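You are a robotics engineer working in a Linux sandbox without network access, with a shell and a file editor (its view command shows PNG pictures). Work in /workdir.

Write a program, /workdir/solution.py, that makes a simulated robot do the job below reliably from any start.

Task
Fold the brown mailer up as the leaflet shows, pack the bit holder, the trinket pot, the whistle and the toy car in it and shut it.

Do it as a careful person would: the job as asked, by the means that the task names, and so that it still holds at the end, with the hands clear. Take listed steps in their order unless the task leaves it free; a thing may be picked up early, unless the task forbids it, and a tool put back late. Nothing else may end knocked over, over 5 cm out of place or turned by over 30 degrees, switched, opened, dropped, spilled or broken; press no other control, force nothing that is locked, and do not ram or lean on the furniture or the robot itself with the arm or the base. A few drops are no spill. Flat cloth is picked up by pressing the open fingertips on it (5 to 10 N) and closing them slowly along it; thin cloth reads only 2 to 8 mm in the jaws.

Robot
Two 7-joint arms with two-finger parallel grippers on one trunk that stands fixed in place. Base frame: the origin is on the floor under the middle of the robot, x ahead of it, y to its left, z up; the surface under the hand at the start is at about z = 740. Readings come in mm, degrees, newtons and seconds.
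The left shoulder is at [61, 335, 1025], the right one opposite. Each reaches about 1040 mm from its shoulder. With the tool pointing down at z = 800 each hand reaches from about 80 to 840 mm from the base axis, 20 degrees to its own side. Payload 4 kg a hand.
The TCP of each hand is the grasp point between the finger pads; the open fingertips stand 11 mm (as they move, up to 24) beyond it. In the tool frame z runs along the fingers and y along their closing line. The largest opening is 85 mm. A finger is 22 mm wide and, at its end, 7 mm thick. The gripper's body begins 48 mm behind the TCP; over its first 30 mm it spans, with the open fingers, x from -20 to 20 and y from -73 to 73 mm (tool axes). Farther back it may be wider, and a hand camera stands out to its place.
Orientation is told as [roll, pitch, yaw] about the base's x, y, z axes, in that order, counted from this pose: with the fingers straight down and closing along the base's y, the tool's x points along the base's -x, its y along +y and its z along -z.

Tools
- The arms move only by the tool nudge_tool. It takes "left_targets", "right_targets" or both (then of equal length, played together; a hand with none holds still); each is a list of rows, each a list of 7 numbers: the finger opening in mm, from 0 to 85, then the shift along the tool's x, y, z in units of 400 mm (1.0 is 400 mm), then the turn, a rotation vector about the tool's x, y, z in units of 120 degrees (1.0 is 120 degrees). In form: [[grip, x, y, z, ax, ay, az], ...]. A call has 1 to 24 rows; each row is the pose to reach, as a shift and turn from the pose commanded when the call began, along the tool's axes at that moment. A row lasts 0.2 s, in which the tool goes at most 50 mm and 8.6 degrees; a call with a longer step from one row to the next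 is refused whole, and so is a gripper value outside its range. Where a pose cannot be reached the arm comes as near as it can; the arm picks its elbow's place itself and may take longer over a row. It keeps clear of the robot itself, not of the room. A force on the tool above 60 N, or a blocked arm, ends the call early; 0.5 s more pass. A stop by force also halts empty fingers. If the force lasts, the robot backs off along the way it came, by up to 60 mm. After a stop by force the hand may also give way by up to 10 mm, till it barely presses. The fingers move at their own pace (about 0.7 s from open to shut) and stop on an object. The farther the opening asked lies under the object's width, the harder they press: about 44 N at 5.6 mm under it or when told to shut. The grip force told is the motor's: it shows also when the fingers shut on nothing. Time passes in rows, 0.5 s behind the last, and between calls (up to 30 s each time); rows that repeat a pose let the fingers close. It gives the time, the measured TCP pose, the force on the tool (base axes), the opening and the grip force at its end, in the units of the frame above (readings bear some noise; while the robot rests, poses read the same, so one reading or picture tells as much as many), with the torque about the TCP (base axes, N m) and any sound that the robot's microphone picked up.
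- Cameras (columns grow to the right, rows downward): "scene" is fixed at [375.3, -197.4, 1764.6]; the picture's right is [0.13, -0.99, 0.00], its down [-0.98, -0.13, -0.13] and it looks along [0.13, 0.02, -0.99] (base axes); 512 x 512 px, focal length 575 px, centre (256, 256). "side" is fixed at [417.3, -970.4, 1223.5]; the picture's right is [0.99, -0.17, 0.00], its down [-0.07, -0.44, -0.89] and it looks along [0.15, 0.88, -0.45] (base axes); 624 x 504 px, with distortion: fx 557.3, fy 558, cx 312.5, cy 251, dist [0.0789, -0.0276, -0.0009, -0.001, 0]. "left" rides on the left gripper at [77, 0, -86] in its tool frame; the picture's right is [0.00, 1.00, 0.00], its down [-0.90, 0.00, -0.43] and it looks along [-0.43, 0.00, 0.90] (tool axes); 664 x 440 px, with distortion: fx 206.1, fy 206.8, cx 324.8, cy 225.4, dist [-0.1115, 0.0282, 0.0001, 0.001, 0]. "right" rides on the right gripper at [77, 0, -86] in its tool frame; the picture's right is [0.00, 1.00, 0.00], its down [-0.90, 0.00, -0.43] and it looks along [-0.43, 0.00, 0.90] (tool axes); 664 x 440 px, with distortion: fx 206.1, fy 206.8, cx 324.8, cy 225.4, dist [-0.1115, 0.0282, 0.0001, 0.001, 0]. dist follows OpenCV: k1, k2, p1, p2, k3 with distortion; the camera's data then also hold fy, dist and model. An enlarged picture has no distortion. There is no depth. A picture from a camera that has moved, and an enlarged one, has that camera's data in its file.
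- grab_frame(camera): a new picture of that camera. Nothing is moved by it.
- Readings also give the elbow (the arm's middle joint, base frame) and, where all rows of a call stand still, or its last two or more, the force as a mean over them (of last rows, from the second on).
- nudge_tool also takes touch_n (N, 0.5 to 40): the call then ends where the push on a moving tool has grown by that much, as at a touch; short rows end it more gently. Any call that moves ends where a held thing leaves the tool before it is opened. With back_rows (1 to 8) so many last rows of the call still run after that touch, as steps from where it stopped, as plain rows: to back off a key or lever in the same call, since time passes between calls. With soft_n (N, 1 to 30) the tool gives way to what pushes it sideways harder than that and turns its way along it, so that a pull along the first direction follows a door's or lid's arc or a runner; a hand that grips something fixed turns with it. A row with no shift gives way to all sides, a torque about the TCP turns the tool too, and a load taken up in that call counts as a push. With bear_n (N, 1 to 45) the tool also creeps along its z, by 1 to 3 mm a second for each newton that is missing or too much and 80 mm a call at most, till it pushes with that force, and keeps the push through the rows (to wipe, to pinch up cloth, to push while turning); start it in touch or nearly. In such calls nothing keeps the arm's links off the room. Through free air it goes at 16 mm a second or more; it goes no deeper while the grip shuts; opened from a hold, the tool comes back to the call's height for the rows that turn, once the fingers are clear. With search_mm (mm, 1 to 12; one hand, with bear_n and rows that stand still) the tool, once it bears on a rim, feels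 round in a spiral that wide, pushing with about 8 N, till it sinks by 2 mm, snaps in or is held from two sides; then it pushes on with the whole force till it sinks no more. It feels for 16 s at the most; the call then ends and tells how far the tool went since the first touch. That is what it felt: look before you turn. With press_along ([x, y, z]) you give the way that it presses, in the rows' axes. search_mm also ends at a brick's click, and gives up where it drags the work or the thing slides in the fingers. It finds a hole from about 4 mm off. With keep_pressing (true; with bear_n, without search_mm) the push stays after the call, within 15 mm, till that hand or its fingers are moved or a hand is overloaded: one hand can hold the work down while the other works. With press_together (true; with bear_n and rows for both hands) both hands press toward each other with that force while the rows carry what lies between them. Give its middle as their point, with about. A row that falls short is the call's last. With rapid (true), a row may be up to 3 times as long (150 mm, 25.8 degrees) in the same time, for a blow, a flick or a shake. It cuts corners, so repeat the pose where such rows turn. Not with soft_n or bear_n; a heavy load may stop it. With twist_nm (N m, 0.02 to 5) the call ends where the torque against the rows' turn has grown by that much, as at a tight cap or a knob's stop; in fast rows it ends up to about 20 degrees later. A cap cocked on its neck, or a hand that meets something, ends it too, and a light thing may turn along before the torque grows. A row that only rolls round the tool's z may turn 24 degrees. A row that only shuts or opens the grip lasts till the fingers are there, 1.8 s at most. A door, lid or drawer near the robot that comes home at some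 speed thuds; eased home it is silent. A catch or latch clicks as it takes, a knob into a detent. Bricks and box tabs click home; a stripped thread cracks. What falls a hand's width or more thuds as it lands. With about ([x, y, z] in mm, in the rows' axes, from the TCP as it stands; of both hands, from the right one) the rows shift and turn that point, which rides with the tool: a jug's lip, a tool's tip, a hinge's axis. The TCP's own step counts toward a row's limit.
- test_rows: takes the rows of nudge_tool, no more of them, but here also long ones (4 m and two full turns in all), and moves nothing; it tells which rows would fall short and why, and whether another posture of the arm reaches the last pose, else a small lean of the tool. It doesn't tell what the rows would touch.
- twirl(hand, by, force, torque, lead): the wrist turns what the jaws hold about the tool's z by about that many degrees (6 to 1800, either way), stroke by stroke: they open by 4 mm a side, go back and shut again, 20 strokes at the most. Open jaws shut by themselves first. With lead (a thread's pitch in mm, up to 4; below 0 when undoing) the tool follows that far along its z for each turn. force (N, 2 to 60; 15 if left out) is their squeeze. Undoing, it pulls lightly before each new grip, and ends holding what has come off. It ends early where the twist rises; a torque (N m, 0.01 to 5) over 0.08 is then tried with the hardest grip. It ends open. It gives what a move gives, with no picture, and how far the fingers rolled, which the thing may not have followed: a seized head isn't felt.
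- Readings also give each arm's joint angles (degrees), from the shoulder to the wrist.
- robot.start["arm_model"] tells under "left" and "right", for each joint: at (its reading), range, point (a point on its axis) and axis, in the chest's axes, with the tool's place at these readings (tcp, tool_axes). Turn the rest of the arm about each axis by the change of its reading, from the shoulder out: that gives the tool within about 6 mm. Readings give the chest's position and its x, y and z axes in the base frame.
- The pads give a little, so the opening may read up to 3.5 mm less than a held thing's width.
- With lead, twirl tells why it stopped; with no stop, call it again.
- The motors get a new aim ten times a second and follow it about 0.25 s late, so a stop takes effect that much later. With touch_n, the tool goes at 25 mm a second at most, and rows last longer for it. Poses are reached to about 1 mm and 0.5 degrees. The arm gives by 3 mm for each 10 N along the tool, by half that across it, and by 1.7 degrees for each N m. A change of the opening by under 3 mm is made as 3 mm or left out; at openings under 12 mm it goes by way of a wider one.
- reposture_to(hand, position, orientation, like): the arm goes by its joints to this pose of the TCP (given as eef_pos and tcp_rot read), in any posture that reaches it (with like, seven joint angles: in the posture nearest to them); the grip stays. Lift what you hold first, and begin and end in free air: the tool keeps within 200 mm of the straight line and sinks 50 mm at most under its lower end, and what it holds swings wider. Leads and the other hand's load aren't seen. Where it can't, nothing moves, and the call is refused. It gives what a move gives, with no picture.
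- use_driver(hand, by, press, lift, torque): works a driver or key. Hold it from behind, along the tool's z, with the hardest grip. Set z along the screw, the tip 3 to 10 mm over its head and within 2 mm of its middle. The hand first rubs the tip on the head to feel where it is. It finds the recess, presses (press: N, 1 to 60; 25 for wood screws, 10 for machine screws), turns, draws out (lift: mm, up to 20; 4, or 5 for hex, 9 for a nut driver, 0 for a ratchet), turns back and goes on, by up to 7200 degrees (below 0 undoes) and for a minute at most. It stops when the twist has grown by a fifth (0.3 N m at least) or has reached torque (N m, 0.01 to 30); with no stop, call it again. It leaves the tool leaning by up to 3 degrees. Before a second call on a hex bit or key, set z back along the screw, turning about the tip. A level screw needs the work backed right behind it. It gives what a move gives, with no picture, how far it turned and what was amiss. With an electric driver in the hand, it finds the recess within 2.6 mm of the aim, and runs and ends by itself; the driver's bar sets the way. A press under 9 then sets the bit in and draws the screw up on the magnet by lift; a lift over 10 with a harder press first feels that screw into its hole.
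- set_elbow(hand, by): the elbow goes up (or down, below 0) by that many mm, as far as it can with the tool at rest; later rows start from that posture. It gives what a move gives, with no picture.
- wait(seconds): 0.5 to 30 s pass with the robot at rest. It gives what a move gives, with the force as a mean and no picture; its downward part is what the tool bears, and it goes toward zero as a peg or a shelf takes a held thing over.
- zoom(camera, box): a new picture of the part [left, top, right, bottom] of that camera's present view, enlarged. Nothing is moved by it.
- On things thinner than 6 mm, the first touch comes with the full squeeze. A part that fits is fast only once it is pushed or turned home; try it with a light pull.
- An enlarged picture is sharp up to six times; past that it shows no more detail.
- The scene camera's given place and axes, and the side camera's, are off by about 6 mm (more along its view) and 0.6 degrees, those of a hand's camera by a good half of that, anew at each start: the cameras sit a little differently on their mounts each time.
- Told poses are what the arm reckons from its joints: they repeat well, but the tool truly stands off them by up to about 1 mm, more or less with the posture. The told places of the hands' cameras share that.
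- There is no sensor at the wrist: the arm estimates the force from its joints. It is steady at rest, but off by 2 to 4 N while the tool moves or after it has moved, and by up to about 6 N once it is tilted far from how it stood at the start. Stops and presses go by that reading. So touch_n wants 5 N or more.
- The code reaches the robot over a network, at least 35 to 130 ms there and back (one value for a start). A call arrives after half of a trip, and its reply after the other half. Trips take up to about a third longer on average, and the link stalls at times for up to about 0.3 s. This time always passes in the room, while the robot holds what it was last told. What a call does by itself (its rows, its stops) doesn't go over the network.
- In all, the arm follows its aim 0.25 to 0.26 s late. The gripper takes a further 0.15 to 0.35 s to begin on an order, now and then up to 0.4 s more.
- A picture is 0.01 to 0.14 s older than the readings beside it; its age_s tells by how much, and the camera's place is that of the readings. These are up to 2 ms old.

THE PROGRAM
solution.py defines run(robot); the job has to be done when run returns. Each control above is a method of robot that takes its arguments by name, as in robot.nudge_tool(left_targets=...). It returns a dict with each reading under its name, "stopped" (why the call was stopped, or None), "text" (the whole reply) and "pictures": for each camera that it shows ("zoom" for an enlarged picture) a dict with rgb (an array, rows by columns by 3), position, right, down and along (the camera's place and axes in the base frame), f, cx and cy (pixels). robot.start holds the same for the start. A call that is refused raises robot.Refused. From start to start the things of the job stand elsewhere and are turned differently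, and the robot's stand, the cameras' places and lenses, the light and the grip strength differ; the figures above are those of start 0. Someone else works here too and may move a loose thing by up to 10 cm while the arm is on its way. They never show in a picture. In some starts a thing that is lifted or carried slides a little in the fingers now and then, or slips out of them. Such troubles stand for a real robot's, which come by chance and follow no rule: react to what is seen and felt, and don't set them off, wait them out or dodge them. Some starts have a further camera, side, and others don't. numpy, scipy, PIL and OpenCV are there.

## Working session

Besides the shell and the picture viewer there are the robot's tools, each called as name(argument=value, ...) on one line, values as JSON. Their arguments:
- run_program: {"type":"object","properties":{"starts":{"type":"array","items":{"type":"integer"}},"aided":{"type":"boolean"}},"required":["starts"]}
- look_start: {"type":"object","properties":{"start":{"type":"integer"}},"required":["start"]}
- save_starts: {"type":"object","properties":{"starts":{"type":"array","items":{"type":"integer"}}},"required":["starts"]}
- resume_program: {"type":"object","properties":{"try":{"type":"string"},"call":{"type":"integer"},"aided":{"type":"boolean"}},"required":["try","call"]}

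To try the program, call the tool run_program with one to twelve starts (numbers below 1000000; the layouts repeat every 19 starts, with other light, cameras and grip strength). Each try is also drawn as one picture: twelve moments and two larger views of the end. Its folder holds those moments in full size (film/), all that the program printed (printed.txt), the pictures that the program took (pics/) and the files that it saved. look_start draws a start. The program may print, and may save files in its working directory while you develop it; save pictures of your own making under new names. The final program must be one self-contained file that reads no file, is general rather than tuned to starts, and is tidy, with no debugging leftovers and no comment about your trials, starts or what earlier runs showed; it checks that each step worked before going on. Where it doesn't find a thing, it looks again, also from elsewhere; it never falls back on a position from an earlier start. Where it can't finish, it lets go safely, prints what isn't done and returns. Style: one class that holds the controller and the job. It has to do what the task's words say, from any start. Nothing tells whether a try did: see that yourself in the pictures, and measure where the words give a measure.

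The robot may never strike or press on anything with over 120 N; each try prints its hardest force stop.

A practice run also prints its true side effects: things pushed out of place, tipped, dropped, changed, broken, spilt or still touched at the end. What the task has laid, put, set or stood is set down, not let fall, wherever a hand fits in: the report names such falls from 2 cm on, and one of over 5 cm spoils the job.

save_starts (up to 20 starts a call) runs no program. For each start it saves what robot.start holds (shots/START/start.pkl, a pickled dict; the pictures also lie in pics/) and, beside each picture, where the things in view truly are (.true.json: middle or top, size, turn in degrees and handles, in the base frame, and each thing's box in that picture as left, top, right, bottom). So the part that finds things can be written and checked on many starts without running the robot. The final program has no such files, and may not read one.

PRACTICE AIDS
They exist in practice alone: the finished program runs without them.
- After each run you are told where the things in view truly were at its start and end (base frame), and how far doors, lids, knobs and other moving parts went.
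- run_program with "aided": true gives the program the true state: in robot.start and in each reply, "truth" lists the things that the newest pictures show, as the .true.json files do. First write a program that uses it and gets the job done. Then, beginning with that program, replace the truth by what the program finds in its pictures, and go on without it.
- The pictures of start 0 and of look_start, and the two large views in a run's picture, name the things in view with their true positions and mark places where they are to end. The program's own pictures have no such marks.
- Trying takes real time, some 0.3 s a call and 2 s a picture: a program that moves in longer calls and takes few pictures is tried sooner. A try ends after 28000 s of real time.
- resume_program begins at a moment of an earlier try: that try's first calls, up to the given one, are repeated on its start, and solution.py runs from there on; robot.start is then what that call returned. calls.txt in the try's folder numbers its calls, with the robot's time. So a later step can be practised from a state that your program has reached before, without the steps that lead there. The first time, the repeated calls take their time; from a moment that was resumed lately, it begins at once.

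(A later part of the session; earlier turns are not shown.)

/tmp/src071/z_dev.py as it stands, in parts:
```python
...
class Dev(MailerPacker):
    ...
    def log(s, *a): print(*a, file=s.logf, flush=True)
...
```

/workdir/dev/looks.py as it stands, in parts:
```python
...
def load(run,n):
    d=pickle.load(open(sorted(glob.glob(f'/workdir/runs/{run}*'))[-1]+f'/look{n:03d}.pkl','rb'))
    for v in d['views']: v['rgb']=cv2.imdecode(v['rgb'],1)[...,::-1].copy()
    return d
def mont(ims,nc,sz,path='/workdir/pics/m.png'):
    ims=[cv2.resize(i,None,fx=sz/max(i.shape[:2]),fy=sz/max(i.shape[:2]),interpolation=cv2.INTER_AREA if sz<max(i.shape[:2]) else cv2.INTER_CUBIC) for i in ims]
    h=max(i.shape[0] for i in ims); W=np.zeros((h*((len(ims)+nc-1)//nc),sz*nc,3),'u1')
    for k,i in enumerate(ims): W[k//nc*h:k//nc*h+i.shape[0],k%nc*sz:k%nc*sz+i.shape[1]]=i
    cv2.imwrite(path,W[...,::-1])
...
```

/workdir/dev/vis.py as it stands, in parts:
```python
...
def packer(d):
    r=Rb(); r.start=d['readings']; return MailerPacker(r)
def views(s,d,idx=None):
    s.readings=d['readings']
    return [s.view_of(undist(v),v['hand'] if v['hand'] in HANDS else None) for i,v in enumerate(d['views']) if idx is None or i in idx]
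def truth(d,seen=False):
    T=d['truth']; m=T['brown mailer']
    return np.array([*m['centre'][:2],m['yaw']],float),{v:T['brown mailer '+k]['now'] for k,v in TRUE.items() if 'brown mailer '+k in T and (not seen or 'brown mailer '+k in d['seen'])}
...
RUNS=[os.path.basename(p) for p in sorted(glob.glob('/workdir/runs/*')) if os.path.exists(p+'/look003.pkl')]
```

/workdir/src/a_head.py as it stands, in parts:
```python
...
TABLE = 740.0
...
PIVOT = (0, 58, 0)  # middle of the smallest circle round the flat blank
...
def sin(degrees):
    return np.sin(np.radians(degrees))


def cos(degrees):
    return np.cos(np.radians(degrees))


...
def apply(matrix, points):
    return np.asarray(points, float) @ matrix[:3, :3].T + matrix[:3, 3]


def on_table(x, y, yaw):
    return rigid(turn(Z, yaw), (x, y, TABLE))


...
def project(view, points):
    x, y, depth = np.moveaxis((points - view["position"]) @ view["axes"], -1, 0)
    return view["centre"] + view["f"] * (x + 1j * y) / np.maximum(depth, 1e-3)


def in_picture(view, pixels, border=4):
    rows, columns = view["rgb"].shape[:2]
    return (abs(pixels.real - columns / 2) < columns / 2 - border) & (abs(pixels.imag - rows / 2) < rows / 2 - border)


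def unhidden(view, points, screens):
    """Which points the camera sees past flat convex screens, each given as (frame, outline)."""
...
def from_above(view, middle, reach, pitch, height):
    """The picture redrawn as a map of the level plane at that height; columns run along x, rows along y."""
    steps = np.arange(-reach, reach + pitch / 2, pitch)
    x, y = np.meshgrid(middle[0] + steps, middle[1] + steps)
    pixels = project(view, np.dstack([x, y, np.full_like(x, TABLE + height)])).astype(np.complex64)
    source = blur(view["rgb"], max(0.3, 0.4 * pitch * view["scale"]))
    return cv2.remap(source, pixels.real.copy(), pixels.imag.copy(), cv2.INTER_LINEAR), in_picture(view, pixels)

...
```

```bash
cd /workdir; cat src/z_dev.py; cat /tmp/src071/c_see.py; cat dev/vis.py; cat dev/looks.py; cat dev/lg.sh
```

```text
import pickle, os, time, traceback
TRUE = {'back wall':'back','front wall':'front','lid':'lid','tuck flap':'tuck'}
for _h in HANDS:
    TRUE.update({f'{_h} back ear':f'{_h} back ear',f'{_h} front ear':f'{_h} front ear',f'{_h} lid wing':f'{_h} wing',f'{_h} outer wall':f'{_h} outer',f'{_h} wall top':f'{_h} top',f'{_h} inner wall':f'{_h} inner'})
def abbr(n): return ''.join(w[0] for w in n.split()).upper() if ' ' in n else n
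class Dev(MailerPacker):
    def __init__(s, robot):
        s.T = {}; s.n = 0; s.logf = open('log.txt', 'w'); s.old = {}; s.nl = 0; s.elbow = -1e9
        super().__init__(robot); s.take(robot.start)
    def log(s, *a): print(*a, file=s.logf, flush=True)
    def take(s, r):
        t = r.get('truth')
        if t is not None:
            s.seen = {x['name']: x for x in (t.get('things', t) if isinstance(t, dict) else t)}; s.T.update(s.seen)
    def true_angles(s, T=None):
        T = T or s.T
        return {v: T['brown mailer ' + k]['now'] for k, v in TRUE.items() if 'brown mailer ' + k in T}
    def call(s, control, **a):
        s.n += 1; r = super().call(control, **a); s.take(r)
        if control in ('zoom', 'grab_frame'): return r
        who = traceback.extract_stack()[::-1]; who = [f.name for f in who if f.name not in ('call','play','move','approach','press','pause','<lambda>','rise')][0]
        o = f"[{s.n}] {r['time_s']:.0f} {who}"; Rb = turn(Z, s.place[2])
        for h in HANDS:
            if h + '_targets' in a or a.get('hand') == h or control == 'wait':
                o += f" {h[0].upper()}({','.join('%.1f' % v for v in s.fingertip(h))}|{','.join('%.0f' % v for v in Rb.T @ r[h + '_contact_force'])}|{r[h + '_width']:.0f})"
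        if s.T:
            now = {k: round(v) for k, v in s.true_angles().items()}; m = s.T.get('brown mailer')
            if m: now['box'] = (int(m['centre'][0]), int(m['centre'][1]), int(m['yaw']), int(m.get('tilt', 0)))
            o += ' ' + ' '.join(f'{abbr(k)}={v}'.replace(' ', '') for k, v in now.items() if v != s.old.get(k, 0)); s.old = now
        ex = [l[:140] for l in r['text'].split('\n') if not l.startswith(('left_', 'right_', 'chest', 'time_s')) and 'joints allow' not in l]
        if s.tray is not None and r['left_elbow'][0] > s.tray[0] - 290 and r['left_elbow'][1] > s.elbow: s.elbow = r['left_elbow'][1]; s.elbow_at = s.n
        if 'leant' in r['text']: print('LEANT', s.n)
        s.log(o, *ex, '#', [int(v) for v in r['left_joint angles']], [int(v) for v in r['right_joint angles']], [int(v) for v in r['left_elbow']])
        return r
    def keep(s, **d):
        s.nl += 1
        def pack(v): return {**v, 'rgb': cv2.imencode('.jpg', v['rgb'][..., ::-1], [1, 97])[1]}
        d['views'] = [pack(v) for v in d['views']]
        pickle.dump({**d, 'truth': dict(s.T), 'seen': list(getattr(s, 'seen', [])), 'n': s.n, 'step': s.step, 'readings': {k: v for k, v in s.readings.items() if k.startswith(HANDS)}}, open(f'look{s.nl:03d}.pkl', 'wb'))
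    def repeat(s, what, step, attempts=2):
        outer = getattr(s, 'step', ''); s.step = what; s.log('==', what, 'call', s.n); n0 = s.n
        def wrapped(a):
            ok = step(a)
            if not ok: print('FAILED', what, 'call', n0, s.n); s.log('FAILED', what)
            return ok
        super().repeat(what, wrapped, attempts); s.step = outer
class Aided(Dev):
    def snap(s, hand):
        c = s.robot.start['pictures'][hand]; r0 = s.robot.start
        R0 = Rotation.from_euler('xyz', r0[hand + '_tcp_rot'], degrees=True).as_matrix() @ TOOL_DOWN; p, R = s.tool(hand)
        pos = p + R @ R0.T @ (np.array(c['position']) - r0[hand + '_eef_pos']); A = R @ R0.T @ np.array([c['right'], c['down'], c['along']]).T
        mv = fold(s.angles); P = np.vstack([apply(on_table(*s.place) @ mv[k], np.c_[v[3], np.zeros(len(v[3]))]) for k, v in PANELS.items()])
        q = (P - pos) @ A; w = np.maximum(q[:, 2], 1); u = c['cx'] + c['f'] * q[:, 0] / w; v = c['cy'] + c['f'] * q[:, 1] / w
        box = [max(c['cx'] - 190, u.min() - 10), max(c['cy'] - 190, v.min() - 10), min(c['cx'] + 190, u.max() + 10), min(c['cy'] + 120, v.max() + 10)]
        if pos[2] < TABLE + 180 or box[2] - box[0] < 50 or box[3] - box[1] < 50: return {**s.call('grab_frame', camera=hand)['pictures'][hand], 'hand': hand}
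        return {**s.call('zoom', camera=hand, box=[int(b) for b in box])['pictures']['zoom'], 'hand': hand}
    def look(s, folded=None, loose=False, tag=''):
        prior = dict(place=s.place.copy(), angles=dict(s.angles), folded=folded, loose=loose, tag=tag); seen = {}
        if tag == 'survey':
            V = [{**s.call('grab_frame', camera=h)['pictures'][h], 'hand': h} for h in (*HANDS, 'scene')]
            V += [{**s.call('zoom', camera=h, box=[160, 35, 490, 330])['pictures']['zoom'], 'hand': h} for h in HANDS]
            b, c = np.array(s.T['bit holder']['centre']), np.array(s.T['toy car']['centre']); s.tray = (b + c)[:2] / 2 - [5, 0]
            if 'order tray' in s.T: s.tray = np.array(s.T['order tray']['centre'][:2])
            a = np.degrees(np.arctan2(*(c - b)[1::-1])) - 3.6; s.tray_side = s.tray[1] - 75 * cos(a) - 110 * abs(sin(a)); s.leaflet = s.tray[0] + 240
        else:
            V = []
            for h in HANDS: V.append(s.snap(h)); seen.update(s.seen)
        s.seen = seen or s.seen; s.keep(views=V, **prior)
        m = s.T['brown mailer']; s.place = np.array([*m['centre'][:2], m['yaw']], float)
        t = s.true_angles(s.seen); s.angles.update(folded or {}); s.angles.update(t)
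        s.log('  look', s.nl, s.place.tolist(), {abbr(k): round(t.get(k, -99)) for k in folded or {}})
    def find_thing(s, name):
        p = s.T[name]['centre']; frame = on_table(p[0], p[1], SQUARE)
        s.approach('left', s.pose('left', (-75, 0, 120), 10, opening=60, frame=frame))
        s.keep(views=[{**s.call('grab_frame', camera='left')['pictures']['left'], 'hand': 'left'}], tag='thing ' + name)
        t = s.T[name]; p = np.array(t['centre'][:2]); d = np.array([cos(t['yaw']), sin(t['yaw'])])
        return dict(middle=p, grip=p + d * (10 if name == 'whistle' else 0), across=t['yaw'] + 90, width=t['size'][1], floor=4)
def run(robot):
    s = CLASS(robot)
    try: MAIN(s)
    except (RuntimeError, robot.Refused) as e: print('GAVE UP', s.step, 'call', s.n, str(e)[:200])
    print('elbow', int(s.elbow - s.tray[1]), 'at', getattr(s, 'elbow_at', 0), 'calls', s.n)
    # ---- Seeing

    def survey(self, attempt):
        frame = on_table(430, -150, SQUARE)
        for hand in ("right", "left"):
            self.reposture(hand, self.pose(hand, (SIDE[hand] * 175, 0, 300), 10, frame=frame))
        self.play({hand: [self.present(hand, 0)] for hand in HANDS})
        self.look(loose=True, tag="survey")
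        frame = on_table(*apply(on_table(*self.place), PIVOT)[:2], SQUARE)
        self.play({hand: [self.pose(hand, (SIDE[hand] * 130, -130, 190), 0, -10, camera=Y, frame=frame)] for hand in HANDS})
        self.look(tag="calib")
        self.overlook(frame)
        self.look(tag="calib")
        return True

import sys,os,time,glob; sys.path.insert(0,'/workdir/dev')
os.environ['OMP_NUM_THREADS']=os.environ['OPENBLAS_NUM_THREADS']='1'
from looks import *
cv2.setNumThreads(1)
G={}; exec(''.join(open('/workdir/src/'+f).read() for f in('a_head.py','b_arm.py','c_see.py','d_job.py','z_dev.py')),G); globals().update({k:v for k,v in G.items() if k not in('load','mont')})
def undist(v):
    if v.get('dist') is None: return v
    K=np.array([[v['f'],0,v['cx']-.5],[0,v['fy'],v['cy']-.5],[0,0,1]]); f=v['f']*.92; N=np.array([[f,0,v['cx']-.5],[0,f,v['cy']-.5],[0,0,1]])
    return {**v,'rgb':cv2.undistort(v['rgb'],K,np.array(v['dist']),None,N),'f':f,'dist':None}
class Rb: pass
def packer(d):
    r=Rb(); r.start=d['readings']; return MailerPacker(r)
def views(s,d,idx=None):
    s.readings=d['readings']
    return [s.view_of(undist(v),v['hand'] if v['hand'] in HANDS else None) for i,v in enumerate(d['views']) if idx is None or i in idx]
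def truth(d,seen=False):
    T=d['truth']; m=T['brown mailer']
    return np.array([*m['centre'][:2],m['yaw']],float),{v:T['brown mailer '+k]['now'] for k,v in TRUE.items() if 'brown mailer '+k in T and (not seen or 'brown mailer '+k in d['seen'])}
def overlay(s,v,k=2):
    mv=fold(s.angles,on_table(*s.place)); P,W=folded_marks(mv); seen=s.seen_marks(v,mv); im=cv2.resize(v['rgb'],None,fx=k,fy=k,interpolation=cv2.INTER_CUBIC)
    a=agreement(v,v['sharp'],P[seen],W[seen])
    for p,x in zip(project(v,P[seen]),a): cv2.circle(im,(int(((p.real+.5)*k-.5)*16),int(((p.imag+.5)*k-.5)*16)),18,(0,0,255) if x>.3 else (255,0,0),-1,cv2.LINE_AA,4)
    return im
RUNS=[os.path.basename(p) for p in sorted(glob.glob('/workdir/runs/*')) if os.path.exists(p+'/look003.pkl')]
import sys,glob,pickle,numpy as np,cv2
def load(run,n):
    d=pickle.load(open(sorted(glob.glob(f'/workdir/runs/{run}*'))[-1]+f'/look{n:03d}.pkl','rb'))
    for v in d['views']: v['rgb']=cv2.imdecode(v['rgb'],1)[...,::-1].copy()
    return d
def mont(ims,nc,sz,path='/workdir/pics/m.png'):
    ims=[cv2.resize(i,None,fx=sz/max(i.shape[:2]),fy=sz/max(i.shape[:2]),interpolation=cv2.INTER_AREA if sz<max(i.shape[:2]) else cv2.INTER_CUBIC) for i in ims]
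    h=max(i.shape[0] for i in ims); W=np.zeros((h*((len(ims)+nc-1)//nc),sz*nc,3),'u1')
    for k,i in enumerate(ims): W[k//nc*h:k//nc*h+i.shape[0],k%nc*sz:k%nc*sz+i.shape[1]]=i
    cv2.imwrite(path,W[...,::-1])
if __name__=='__main__':
    if len(sys.argv)==2:
        for f in sorted(glob.glob(sorted(glob.glob(f'/workdir/runs/{sys.argv[1]}*'))[-1]+'/look*.pkl')):
            d=pickle.load(open(f,'rb')); print(f[-7:-4],d['step'][:22],d.get('tag',''),'F' if d.get('folded') else '',end=' | ')
    else:
        ims=[]
        for a in sys.argv[4:]:
            n,_,k=a.partition(':'); d=load(sys.argv[1],int(n))
            for i,v in enumerate(d['views']):
                if k and str(i) not in k: continue
                im=v['rgb'].copy(); cv2.putText(im,f'{n}:{i}',(5,25),0,0.9,(255,255,0),2); ims.append(im)
        mont(ims,int(sys.argv[2]),int(sys.argv[3]))
#!/bin/bash
# lg.sh RUN 'step' [n] [j]  : log lines of a step
f=$(ls -d /workdir/runs/$1* | tail -1)/log.txt
awk -v p="== $2" 'index($0,p)==1{on=1;print;next} /^==/{on=0} on' $f | sed -E 's/(left|right) joints allow[^]]*\]//g' | head -${3:-60} | if [ -z "$4" ]; then sed 's/#.*//' | grep -v '^  look.*{}$'; else cat; fi | cut -c1-230
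```

```bash
cd /workdir; cat dev/track.py; cat dev/trep.py; ls dev; ls shots | head -40; ls shots/* | head -20; ls runs | tail -15
```

```text
import sys; sys.path.insert(0,'/workdir/dev')
from vis import *
def calibrated(run):
    d=load(run,1); s=packer(d); V=views(s,d,(3,4))
    s.place=np.array([380.,-160,SQUARE]); s.place=s.search(V,210,180); s.refine(V)
    for n in (2,3): V+=views(s,load(run,n))
    s.refine(V,cameras=True); return s
if __name__=='__main__':
  for run in sys.argv[1:]:
    s=calibrated(run); out=[]; pend=False
    for n in range(4,len(glob.glob(f'/workdir/runs/{run}/look*.pkl'))+1):
        d=load(run,n)
        if 'thing' in d['tag']: continue
        t0=time.time(); V=views(s,d); tp,ta=truth(d,True); prior=d['place']-tp
        if d['loose']: s.place=d['place'].copy()
        if 'inner wall' in d['step']:
            h=d['step'].split()[1]; lock={k:v for k,v in locked_angles(h).items() if 'ear' not in k}
            if d['folded'] and h+' top' in d['folded'] and run>='071' and run<'072': pend=True; continue
            if pend or (d['folded'] and h+' top' in d['folded']):
                d['folded']=lock; s.angles.update({h+' outer':50,h+' top':46,h+' inner':36,h+' front ear':85,h+' back ear':85}); pend=False
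            elif d['folded']: d['folded']={**d['folded'],OTHER[h]+' outer':28}
        before=(s.place.copy(),dict(s.angles)); q=s.measure(V,d['folded'] or {},60 if d['loose'] else 21)
        if q<.45: s.place,s.angles=before[0].copy(),dict(before[1]); q=s.measure(V,d['folded'] or {},120)
        e=s.place-tp; e[2]=wrap(e[2]); e[:2]=turn(Z,tp[2])[:2,:2].T@e[:2]
        out.append(dict(n=n,step=d['step'],q=q,e=e,ea={k:s.angles[k]-a for k,a in ta.items()},folded=d['folded'],t=time.time()-t0,place=s.place.copy(),angles=dict(s.angles),before=before,mount=s.mount,true=ta,seen='brown mailer' in d['seen']))
        if 'inner wall' in d['step'] and s.locked(h): s.angles.update(locked_angles(h)); s.angles.update({'front':89,'back':89} if h=='right' else {})
        if np.abs(e).max()>4: s.place=tp
        for k,a in ta.items():
            if abs(s.angles[k]-a)>10: s.angles[k]=a
    pickle.dump(out,open(f'/tmp/track_{run}.pkl','wb'))
import sys,glob,pickle,numpy as np
abbr=lambda n:''.join(w[0] for w in n.split()).upper() if ' ' in n else n
E=[];Q=[];T=[];A={}; lim=float(sys.argv[1]) if len(sys.argv)>1 else 2.5; la=float(sys.argv[2]) if len(sys.argv)>2 else 6
for f in sorted(glob.glob('/tmp/track_*.pkl')):
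    for o in pickle.load(open(f,'rb')):
        bad={abbr(k):(round(o['angles'][k]),round(o['true'][k])) for k,a in o['ea'].items() if abs(a)>la and (k in (o['folded'] or {}) or k in('lid','front','back'))}
        if o['seen']: E.append(o['e'])
        Q.append(o['q']); T.append(o['t'])
        for k,a in o['ea'].items():
            if abs(o['true'][k])>8 and (k in (o['folded'] or {}) or k in('lid','front','back')): A.setdefault(abbr(k),[]).append(a)
        if (o['seen'] and np.abs(o['e']).max()>lim) or bad or o['q']<.5: print(f[11:-4].replace('start',''),o['n'],o['step'][4:16],'F' if o['folded'] else '','q%.2f'%o['q'],o['e'].round(1),str(bad).replace("'",'').replace(' ',''))
E=np.array(E); print(len(E),'mean',E.mean(0).round(2),'sd',E.std(0).round(2),'q',np.percentile(Q,[0,5,50]).round(2),'t',np.mean(T).round(1),np.max(T).round(1))
print({k:'%.1f±%.1f'%(np.median(v),np.percentile(np.abs(v-np.median(v)),90)) for k,v in A.items()})
e1.py
e10.py
e11.py
e12.py
e2.py
e3.py
e4.py
e5.py
e6.py
e7.py
e8.py
e9.py
fake.py
fk.py
kin.py
lg.sh
lib.py
looks.py
m_rp.py
mont.py
rect.py
t1.py
top.py
track.py
trep.py
vis.py
0
1
10
11
12
13
14
15
16
17
18
2
3
4
5
6
7
8
9
shots/0:
pics
start.pkl

shots/1:
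pics
start.pkl

shots/10:
pics
start.pkl

shots/11:
pics
start.pkl

shots/12:
pics
start.pkl

066_start11
067_start11
068_start0
068_start11
068_start17
068_start8
069_start13
069_start14
069_start17
069_start8
070_start8
071_start19
071_start27
071_start29
071_start32
```

```bash
cd /workdir; python3 dev/looks.py 071_start19 3 600 1:01234 2:0
```

```text
(no output)
```

View /workdir/pics/m.png

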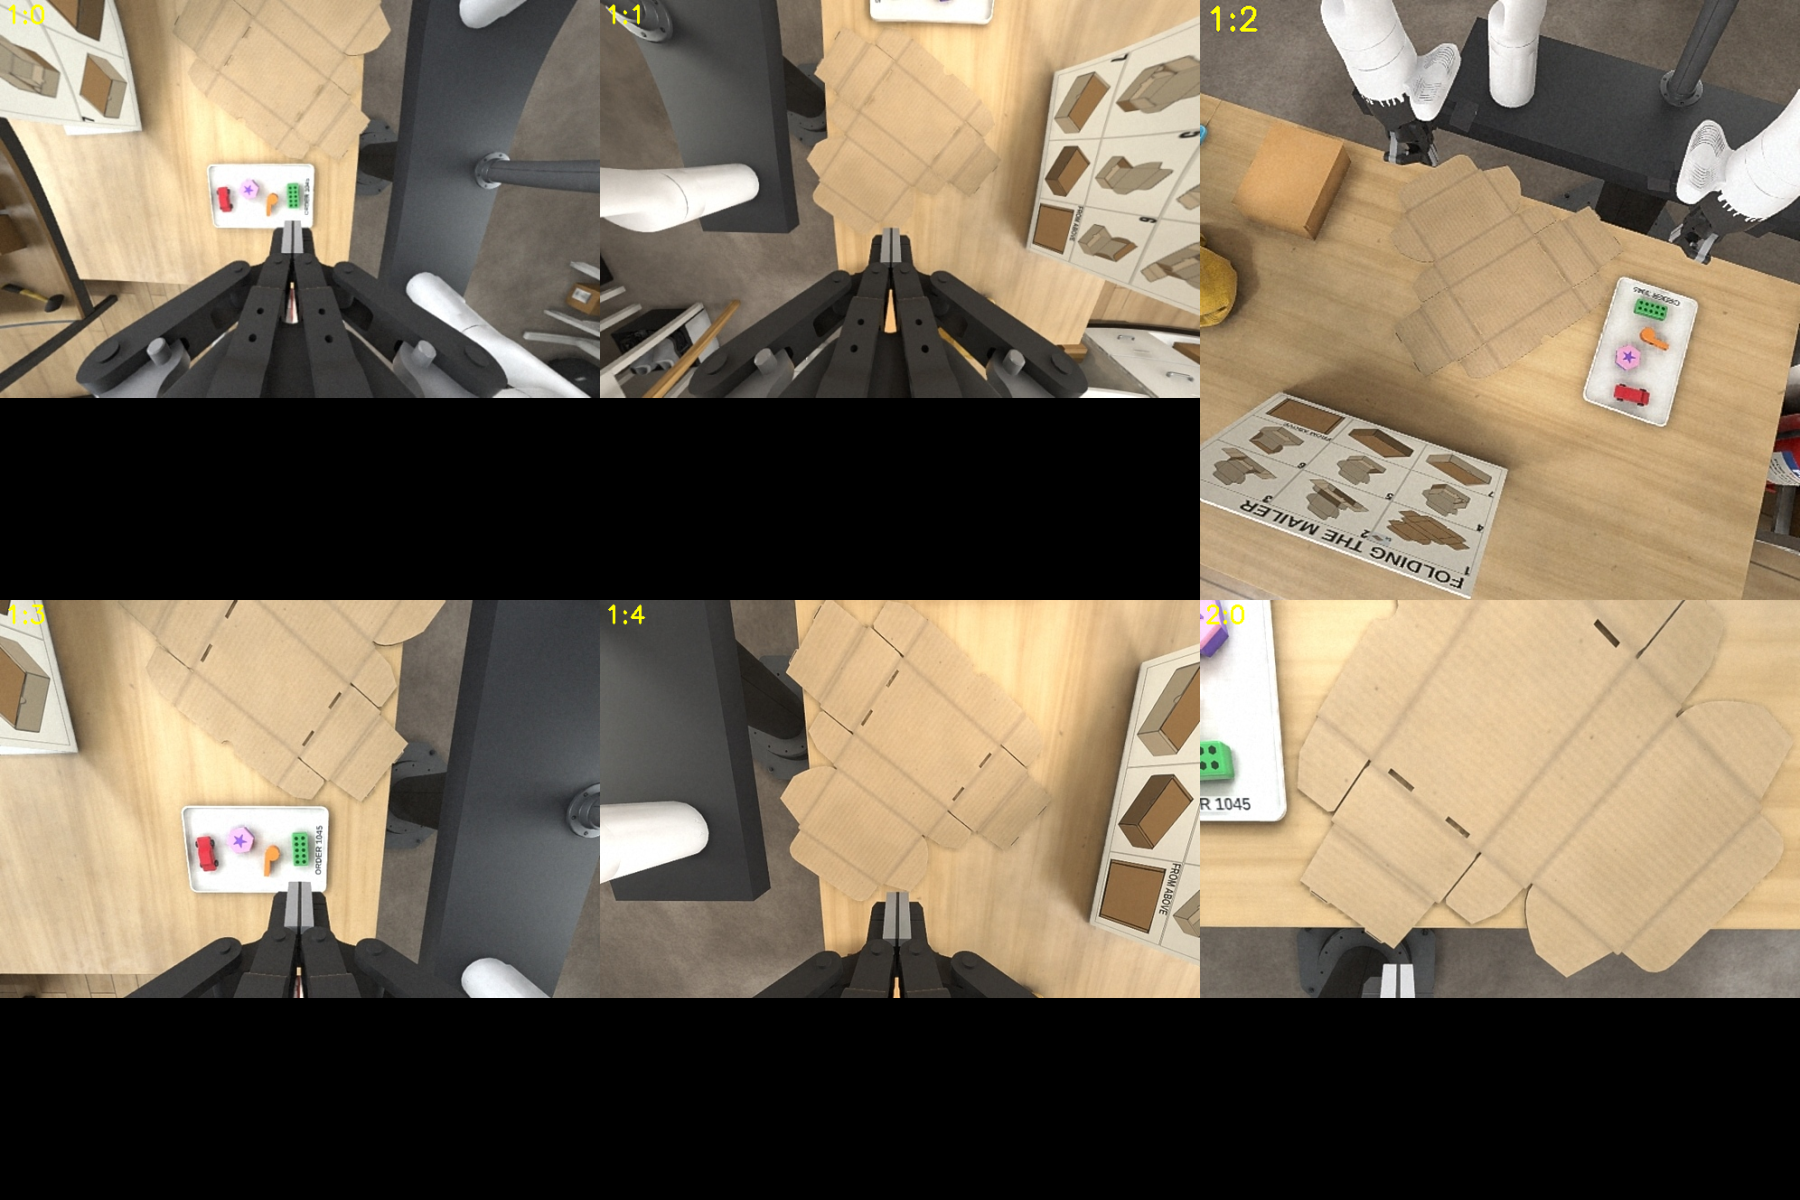

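```bash
cd /workdir; cat > /tmp/r1.py <<'E'
import sys; sys.path.insert(0,'/workdir/dev')
from vis import *
ims=[]
for run in RUNS:
    d=load(run,1); s=packer(d); V=views(s,d)
    row=[]
    for v in (V[0],V[1],V[2]):
        im,sh=from_above(v,(520,0),450,3,0); row.append(im.transpose(1,0,2)[::-1,::-1])
    ims+=row
    print(run,[k for k in d['truth'] if 'mailer' not in k])
mont(ims,6,300)
d=load(RUNS[0],1)
for k,v in d['truth'].items():
    if 'mailer' not in k: print(v)
E
python3 /tmp/r1.py
```

```text
068_start0 ['bit holder', 'trinket pot', 'whistle', 'toy car', 'order tray']
068_start11 ['bit holder', 'trinket pot', 'whistle', 'toy car', 'order tray', 'mailing box lid', 'mailing box']
068_start17 ['bit holder', 'trinket pot', 'whistle', 'toy car', 'order tray']
068_start8 ['bit holder', 'trinket pot', 'whistle', 'toy car', 'order tray', 'mailing box lid']
069_start13 ['bit holder', 'trinket pot', 'whistle', 'toy car', 'mailing box lid', 'order tray', 'mailing box']
069_start14 ['bit holder', 'trinket pot', 'whistle', 'toy car', 'order tray', 'mailing box lid']
069_start17 ['bit holder', 'trinket pot', 'whistle', 'toy car', 'order tray']
069_start8 ['bit holder', 'trinket pot', 'whistle', 'toy car', 'order tray', 'mailing box lid']
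071_start19 ['bit holder', 'trinket pot', 'whistle', 'toy car', 'order tray']
071_start27 ['bit holder', 'trinket pot', 'whistle', 'toy car', 'order tray', 'mailing box lid']
071_start29 ['bit holder', 'trinket pot', 'whistle', 'toy car', 'order tray', 'mailing box lid', 'mailing box']
071_start32 ['bit holder', 'trinket pot', 'whistle', 'toy car', 'order tray', 'mailing box lid', 'mailing box']
{'name': 'bit holder', 'centre': [431.0, 65.0, 753.0], 'size': [56.0, 26.0, 18.0], 'yaw': -87.0, 'tilt': 0, 'foot_top_z': [744.0, 762.0]}
{'name': 'trinket pot', 'centre': [530.0, 50.0, 753.0], 'size': [46.0, 40.0, 18.0], 'yaw': -80.0, 'tilt': 0, 'foot_top_z': [744.0, 762.0]}
{'name': 'whistle', 'centre': [479.0, 87.0, 752.0], 'size': [53.0, 24.0, 17.0], 'yaw': -95.0, 'tilt': 0, 'foot_top_z': [744.0, 761.0]}
{'name': 'toy car', 'centre': [590.0, 75.0, 754.0], 'size': [60.0, 29.0, 20.0], 'yaw': -84.0, 'tilt': 0, 'foot_top_z': [744.0, 764.0]}
{'name': 'order tray', 'centre': [505.0, 70.0, 746.0], 'size': [150.0, 240.0, 12.0], 'yaw': -90.0, 'tilt': 0, 'foot_top_z': [740.0, 752.0]}
```

View /workdir/pics/m.png

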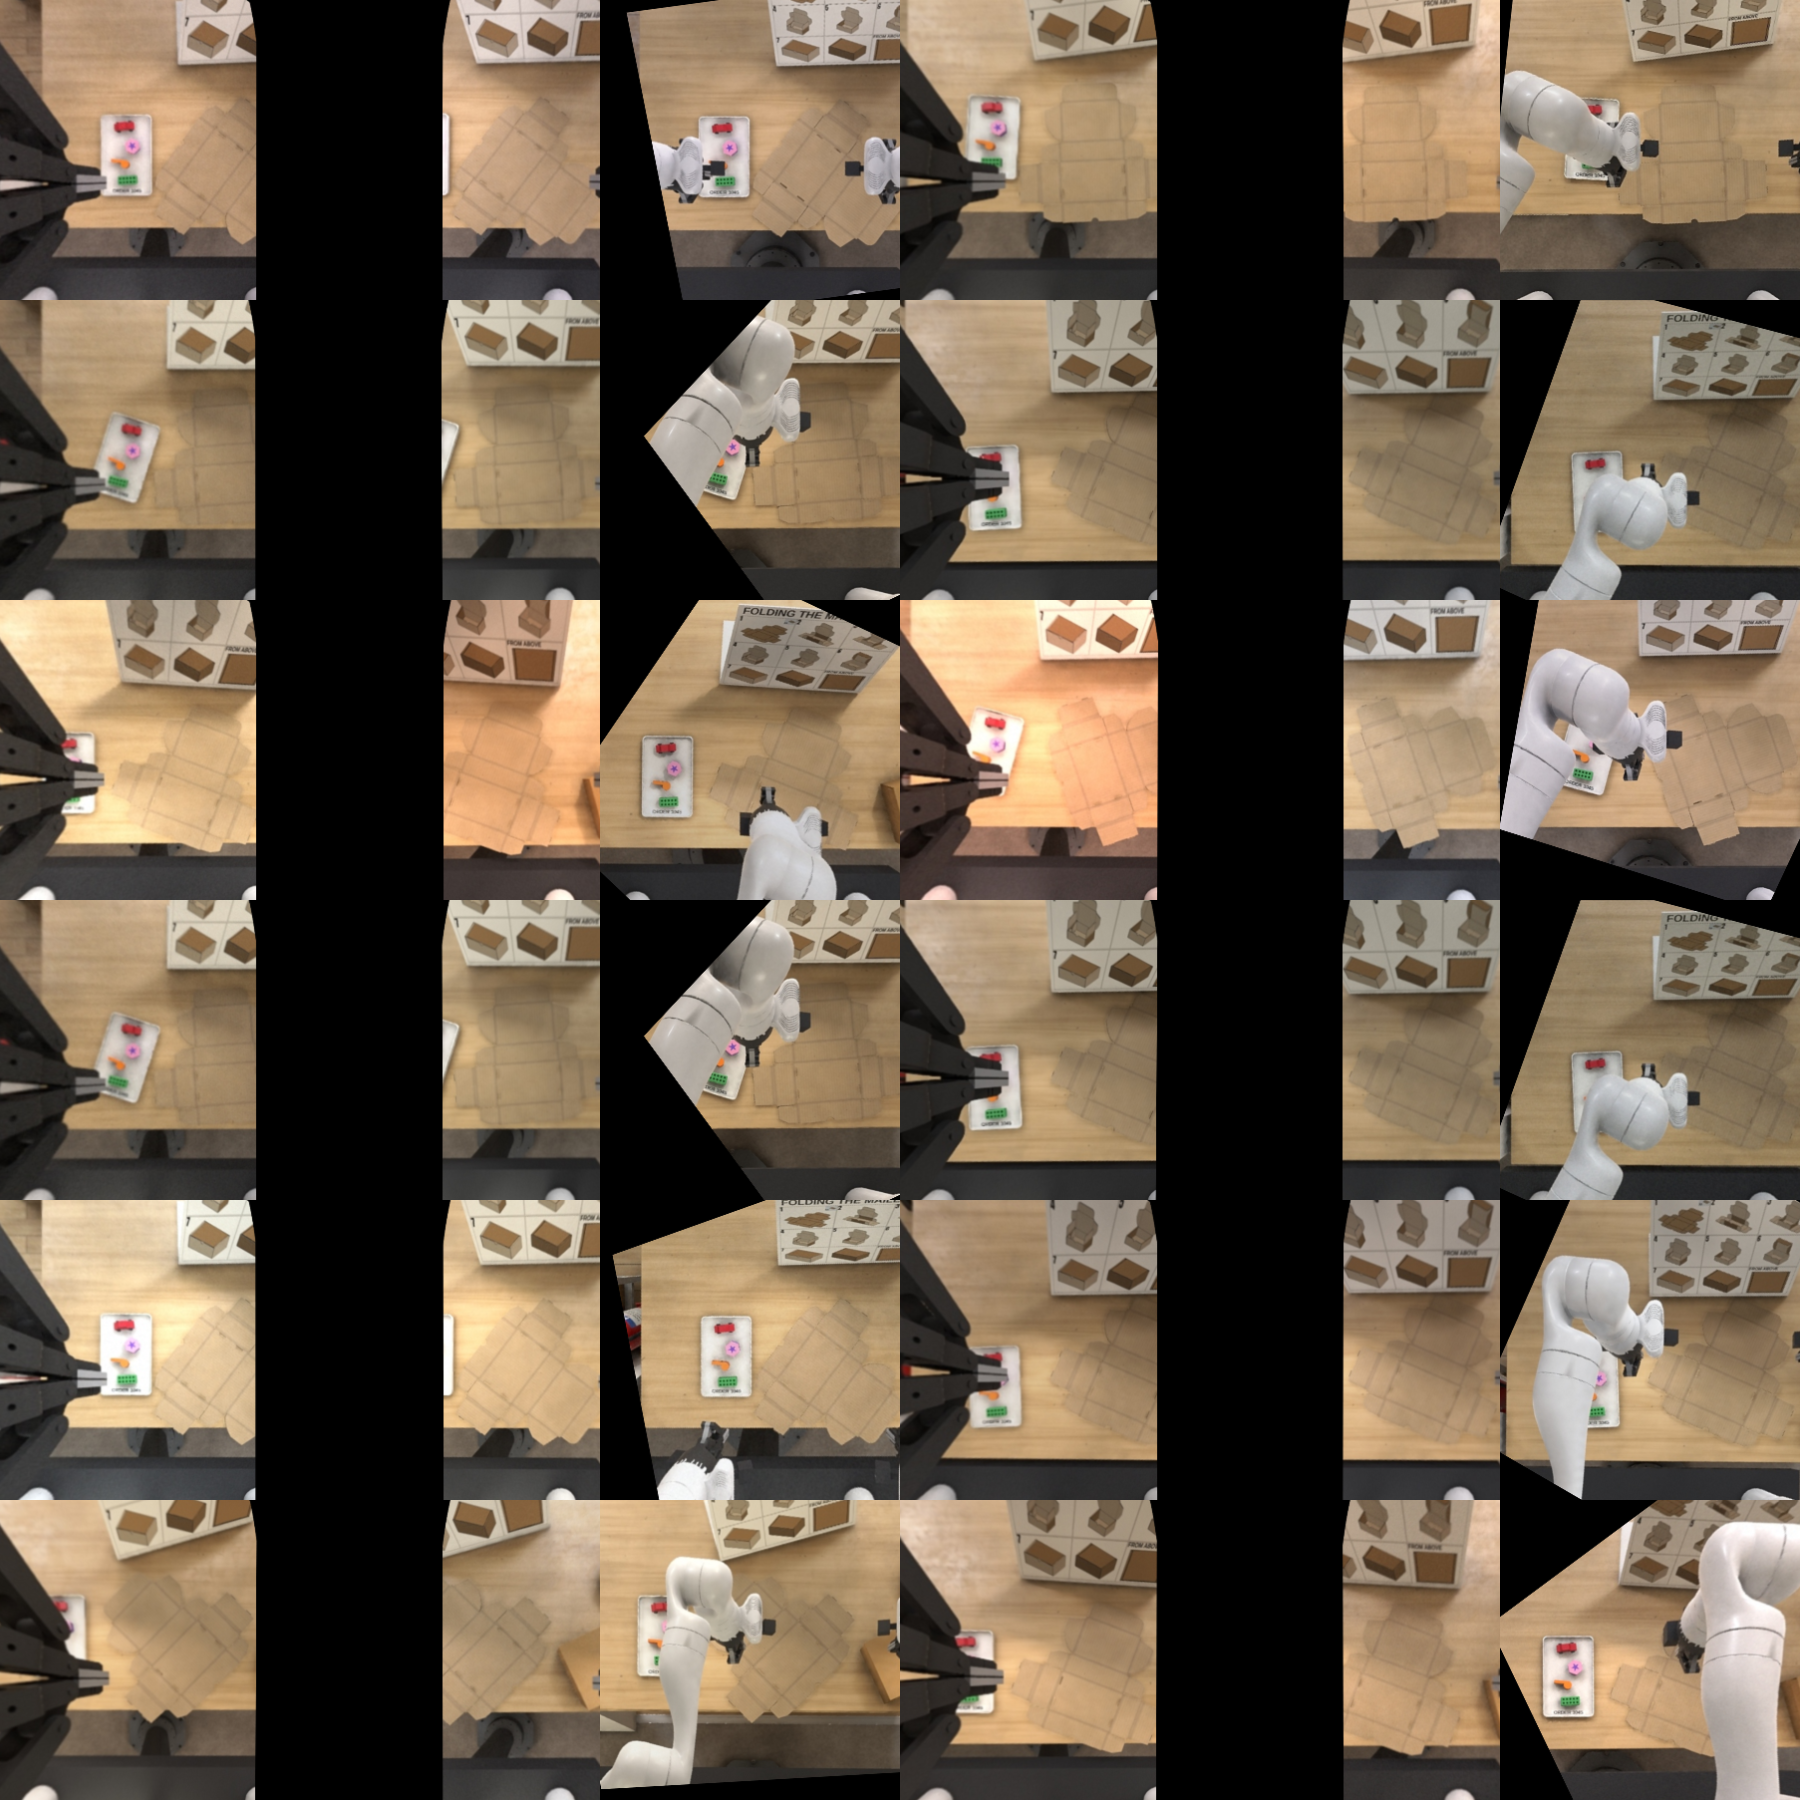

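```bash
cd /workdir; cat > /tmp/r1.py <<'E'
import sys; sys.path.insert(0,'/workdir/dev')
from vis import *
ims=[]
for run in RUNS:
    d=load(run,1); s=packer(d); V=views(s,d); tp,_=truth(d); mid=apply(on_table(*tp),PIVOT)[:2]
    row=[]
    for v in (V[3],V[4]):
        im,sh=from_above(v,mid,450,3,0)
        L=np.log(im.astype(float)+12); c=L[...,2]-L[...,0]; ref=np.median(c[120:180,120:180][sh[120:180,120:180]]); 
        c=(c-ref)*sh
        col=cv2.applyColorMap(np.clip(c/0.6*255,0,255).astype('u1'),cv2.COLORMAP_JET)[...,::-1]
        row.append(col.transpose(1,0,2)[::-1,::-1]); print('%.2f'%ref,end=' ')
    ims+=row
mont(ims,6,260)
E
python3 /tmp/r1.py
```

```text
-0.43 -0.39 -0.43 -0.50 -0.42 -0.41 -0.39 -0.34 -0.47 -0.63 -0.62 -0.33 -0.42 -0.41 -0.39 -0.34 -0.35 -0.43 -0.45 -0.42 -0.45 -0.39 -0.47 -0.46 
```

View /workdir/pics/m.png

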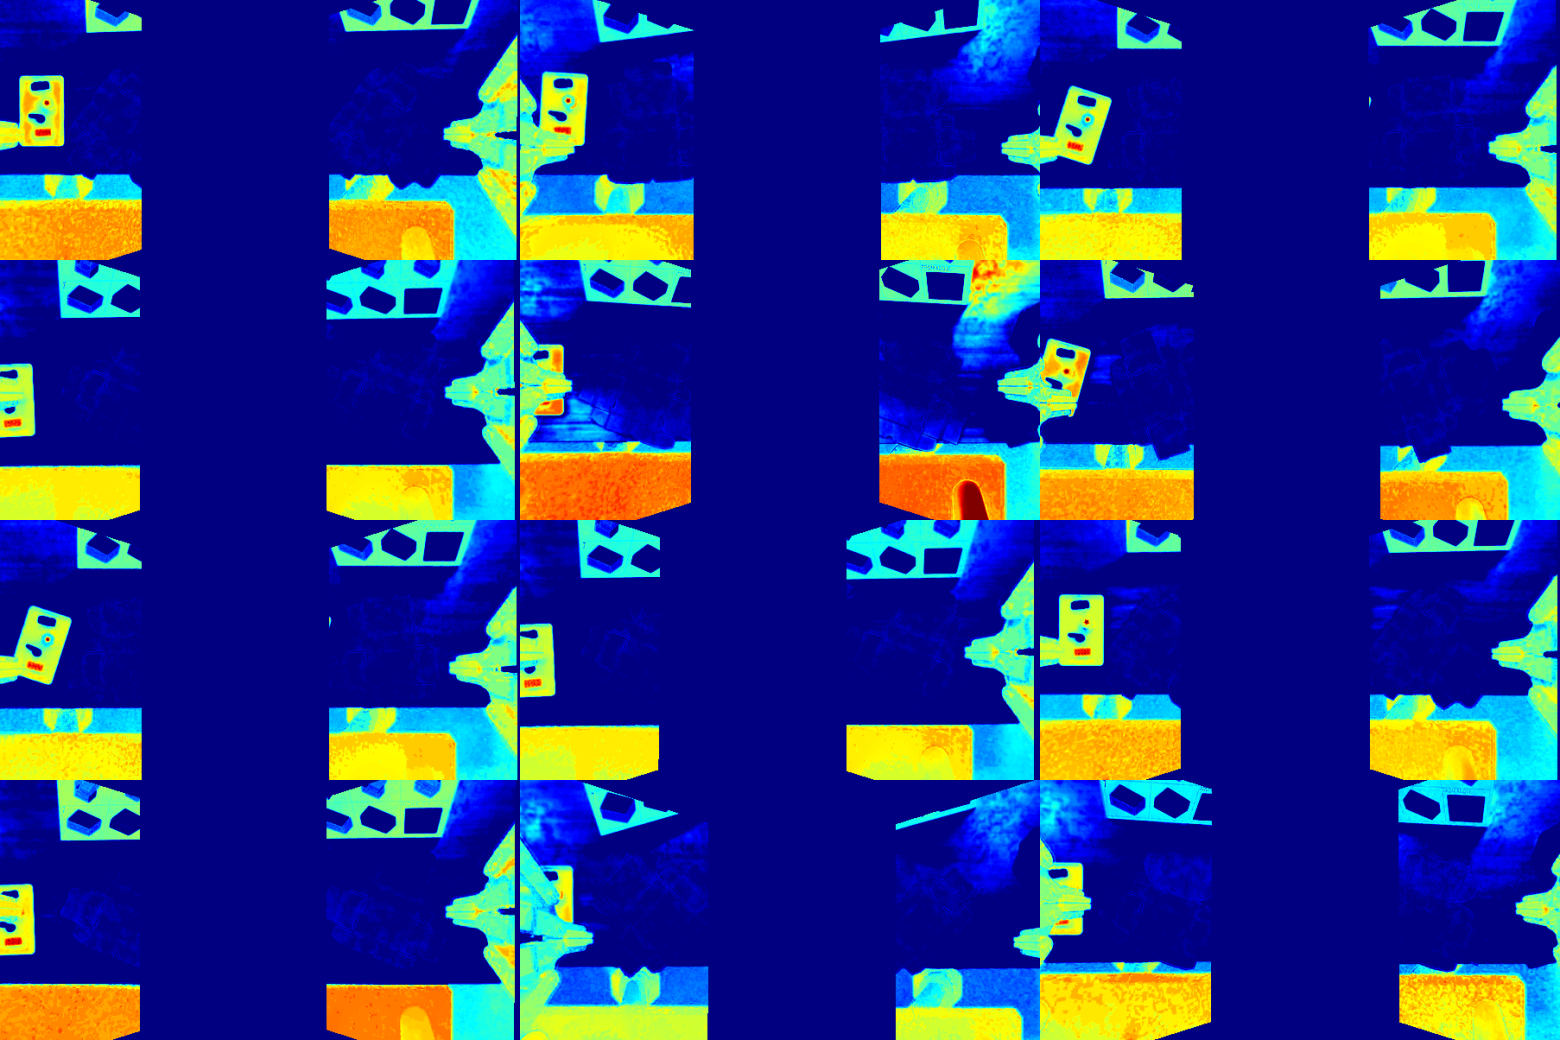

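```bash
cd /workdir; cat > /tmp/r1.py <<'E'
import sys; sys.path.insert(0,'/workdir/dev')
from vis import *
ims=[]
for run in RUNS:
    if run<'071': continue
    fs=[n for n in range(1,len(glob.glob(f'/workdir/runs/{run}/look*.pkl'))+1)]
    for n in fs:
        d=pickle.load(open(f'/workdir/runs/{run}/look{n:03d}.pkl','rb'))
        if d.get('tag')=='thing trinket pot' or d.get('tag')=='thing bit holder':
            d=load(run,n); ims.append(d['views'][0]['rgb'][40:300,130:520]); print(run,n,d['tag'])
            if 'bit' in d['tag']:
                d=load(run,n+1); ims+= [v['rgb'] for v in d['views']]
mont(ims,4,450)
E
python3 /tmp/r1.py
```

```text
071_start19 59 thing trinket pot
071_start19 65 thing bit holder
071_start29 52 thing trinket pot
071_start29 58 thing bit holder
071_start32 50 thing trinket pot
071_start32 56 thing bit holder
```

View /workdir/pics/m.png

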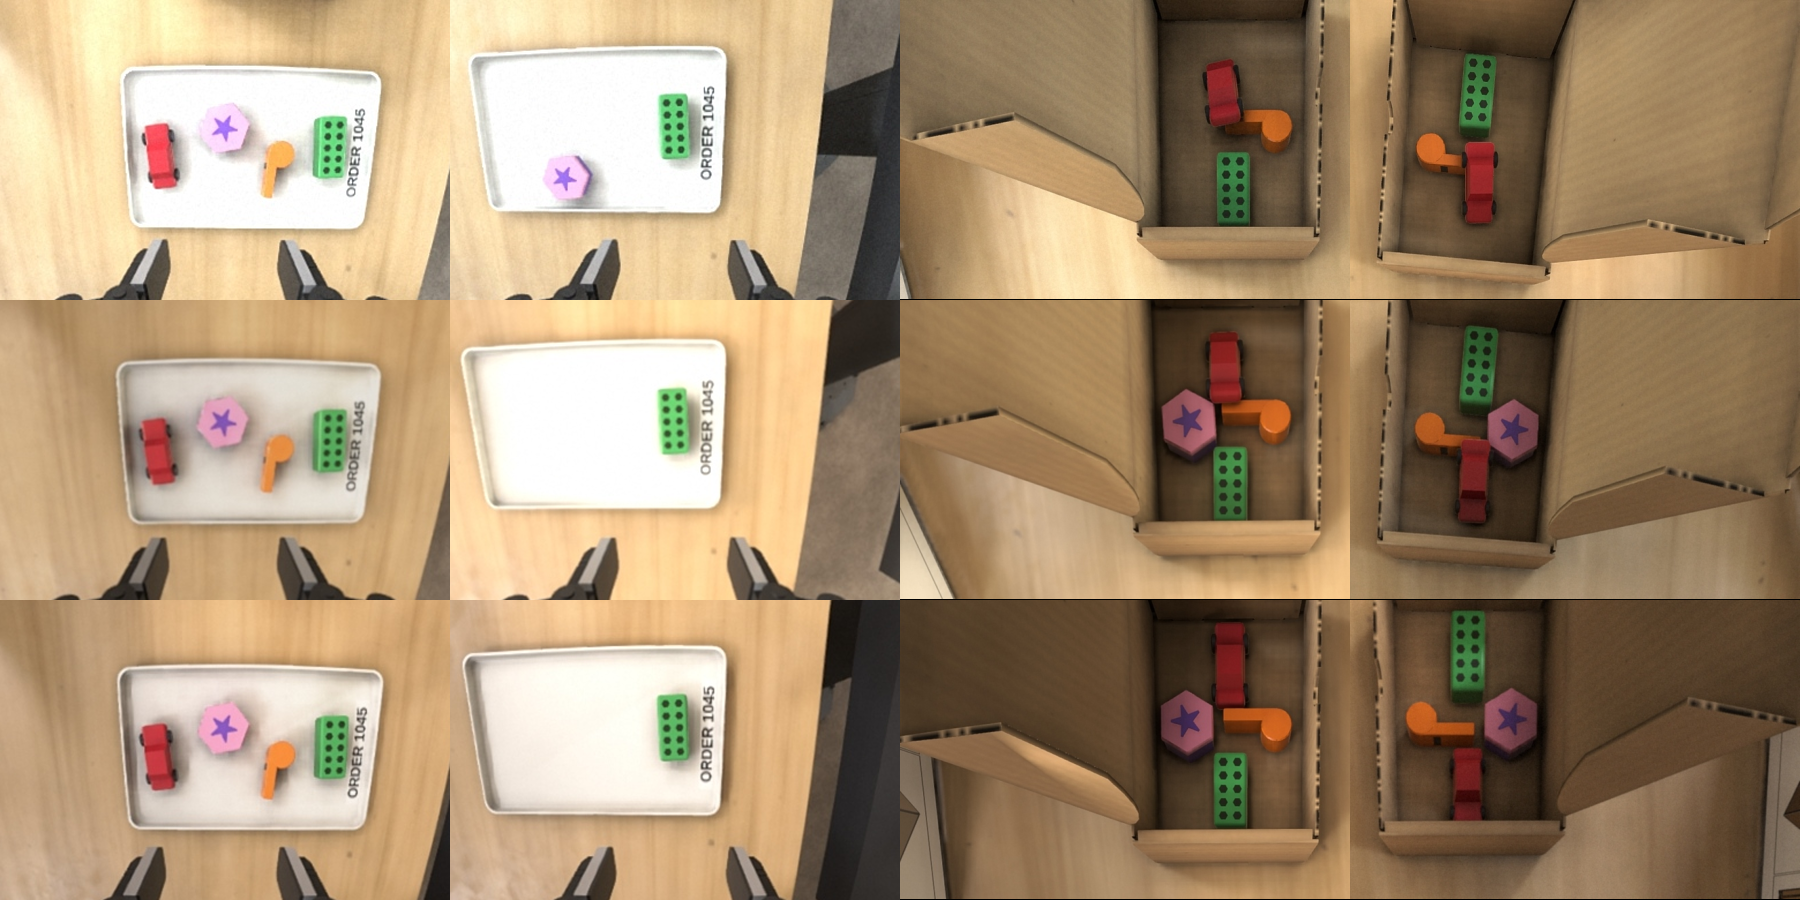

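```bash
cd /workdir; cat > /tmp/r2.py <<'E'
import sys; sys.path.insert(0,'/workdir/dev')
from vis import *
import matplotlib; matplotlib.use('Agg'); import matplotlib.pyplot as plt
def chroma(im):
    L=np.log(im.astype(float)+8); return (L[...,0]-L[...,1])+1j*(L[...,2]-L[...,1])
fig,ax=plt.subplots(1,2,figsize=(16,8)); COL={'bit holder':'g','trinket pot':'m','whistle':'orange','toy car':'r'}
for run in RUNS:
    d=load(run,1); s=packer(d); V=views(s,d); tp,_=truth(d); mid=apply(on_table(*tp),PIVOT)[:2]; card={}
    for v in V[3:]:
        im,sh=from_above(v,mid,90,3,0); card[v['hand']]=np.median(chroma(im)[sh].real)+1j*np.median(chroma(im)[sh].imag)
    print(run,{k:np.round(c,2) for k,c in card.items()})
    N=len(glob.glob(f'/workdir/runs/{run}/look*.pkl'))
    for n in [1]+(list(range(N-9,N-1)) if run>'071' and '27' not in run else []):
        d=load(run,n); V=views(s,d,(3,) if n==1 else None)
        for v in V:
            inbox=n>1 and 'thing' not in d['tag']
            for name,c in COL.items():
                t=d['truth'][name]; p=np.array(t['centre'],float); 
                if name=='whistle': p[:2]+=12*np.array([cos(t['yaw']),sin(t['yaw'])])
                p[2]=t['foot_top_z'][1]-2
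                if not (in_picture(v,project(v,p[None]),20) and unhidden(v,p[None],v['screens'])[0]): continue
                if inbox and name not in d['seen']: continue
                im,sh=from_above(v,p,12 if name=='trinket pot' else 6,2,p[2]-TABLE); z=chroma(im).ravel()-card[v['hand']]
                ax[int(inbox)].plot(z.real,z.imag,'.',color=c,ms=2)
            im,sh=from_above(v,apply(on_table(*truth(d)[0]),(0,0,0)),250,12,0); z=chroma(im)[sh]-card[v['hand']]; ax[int(inbox)].plot(z.real,z.imag,'.',color='k',ms=.5,zorder=0)
for a in ax: a.grid(); a.set_xlim(-1.2,1.6); a.set_ylim(-1,1.4)
plt.tight_layout(); plt.savefig('/workdir/pics/m.png',dpi=90)
E
python3 /tmp/r2.py
```

```text
Traceback (most recent call last):
  File "/tmp/r2.py", line 3, in <module>
    import matplotlib; matplotlib.use('Agg'); import matplotlib.pyplot as plt
    ^^^^^^^^^^^^^^^^^
ModuleNotFoundError: No module named 'matplotlib'
```

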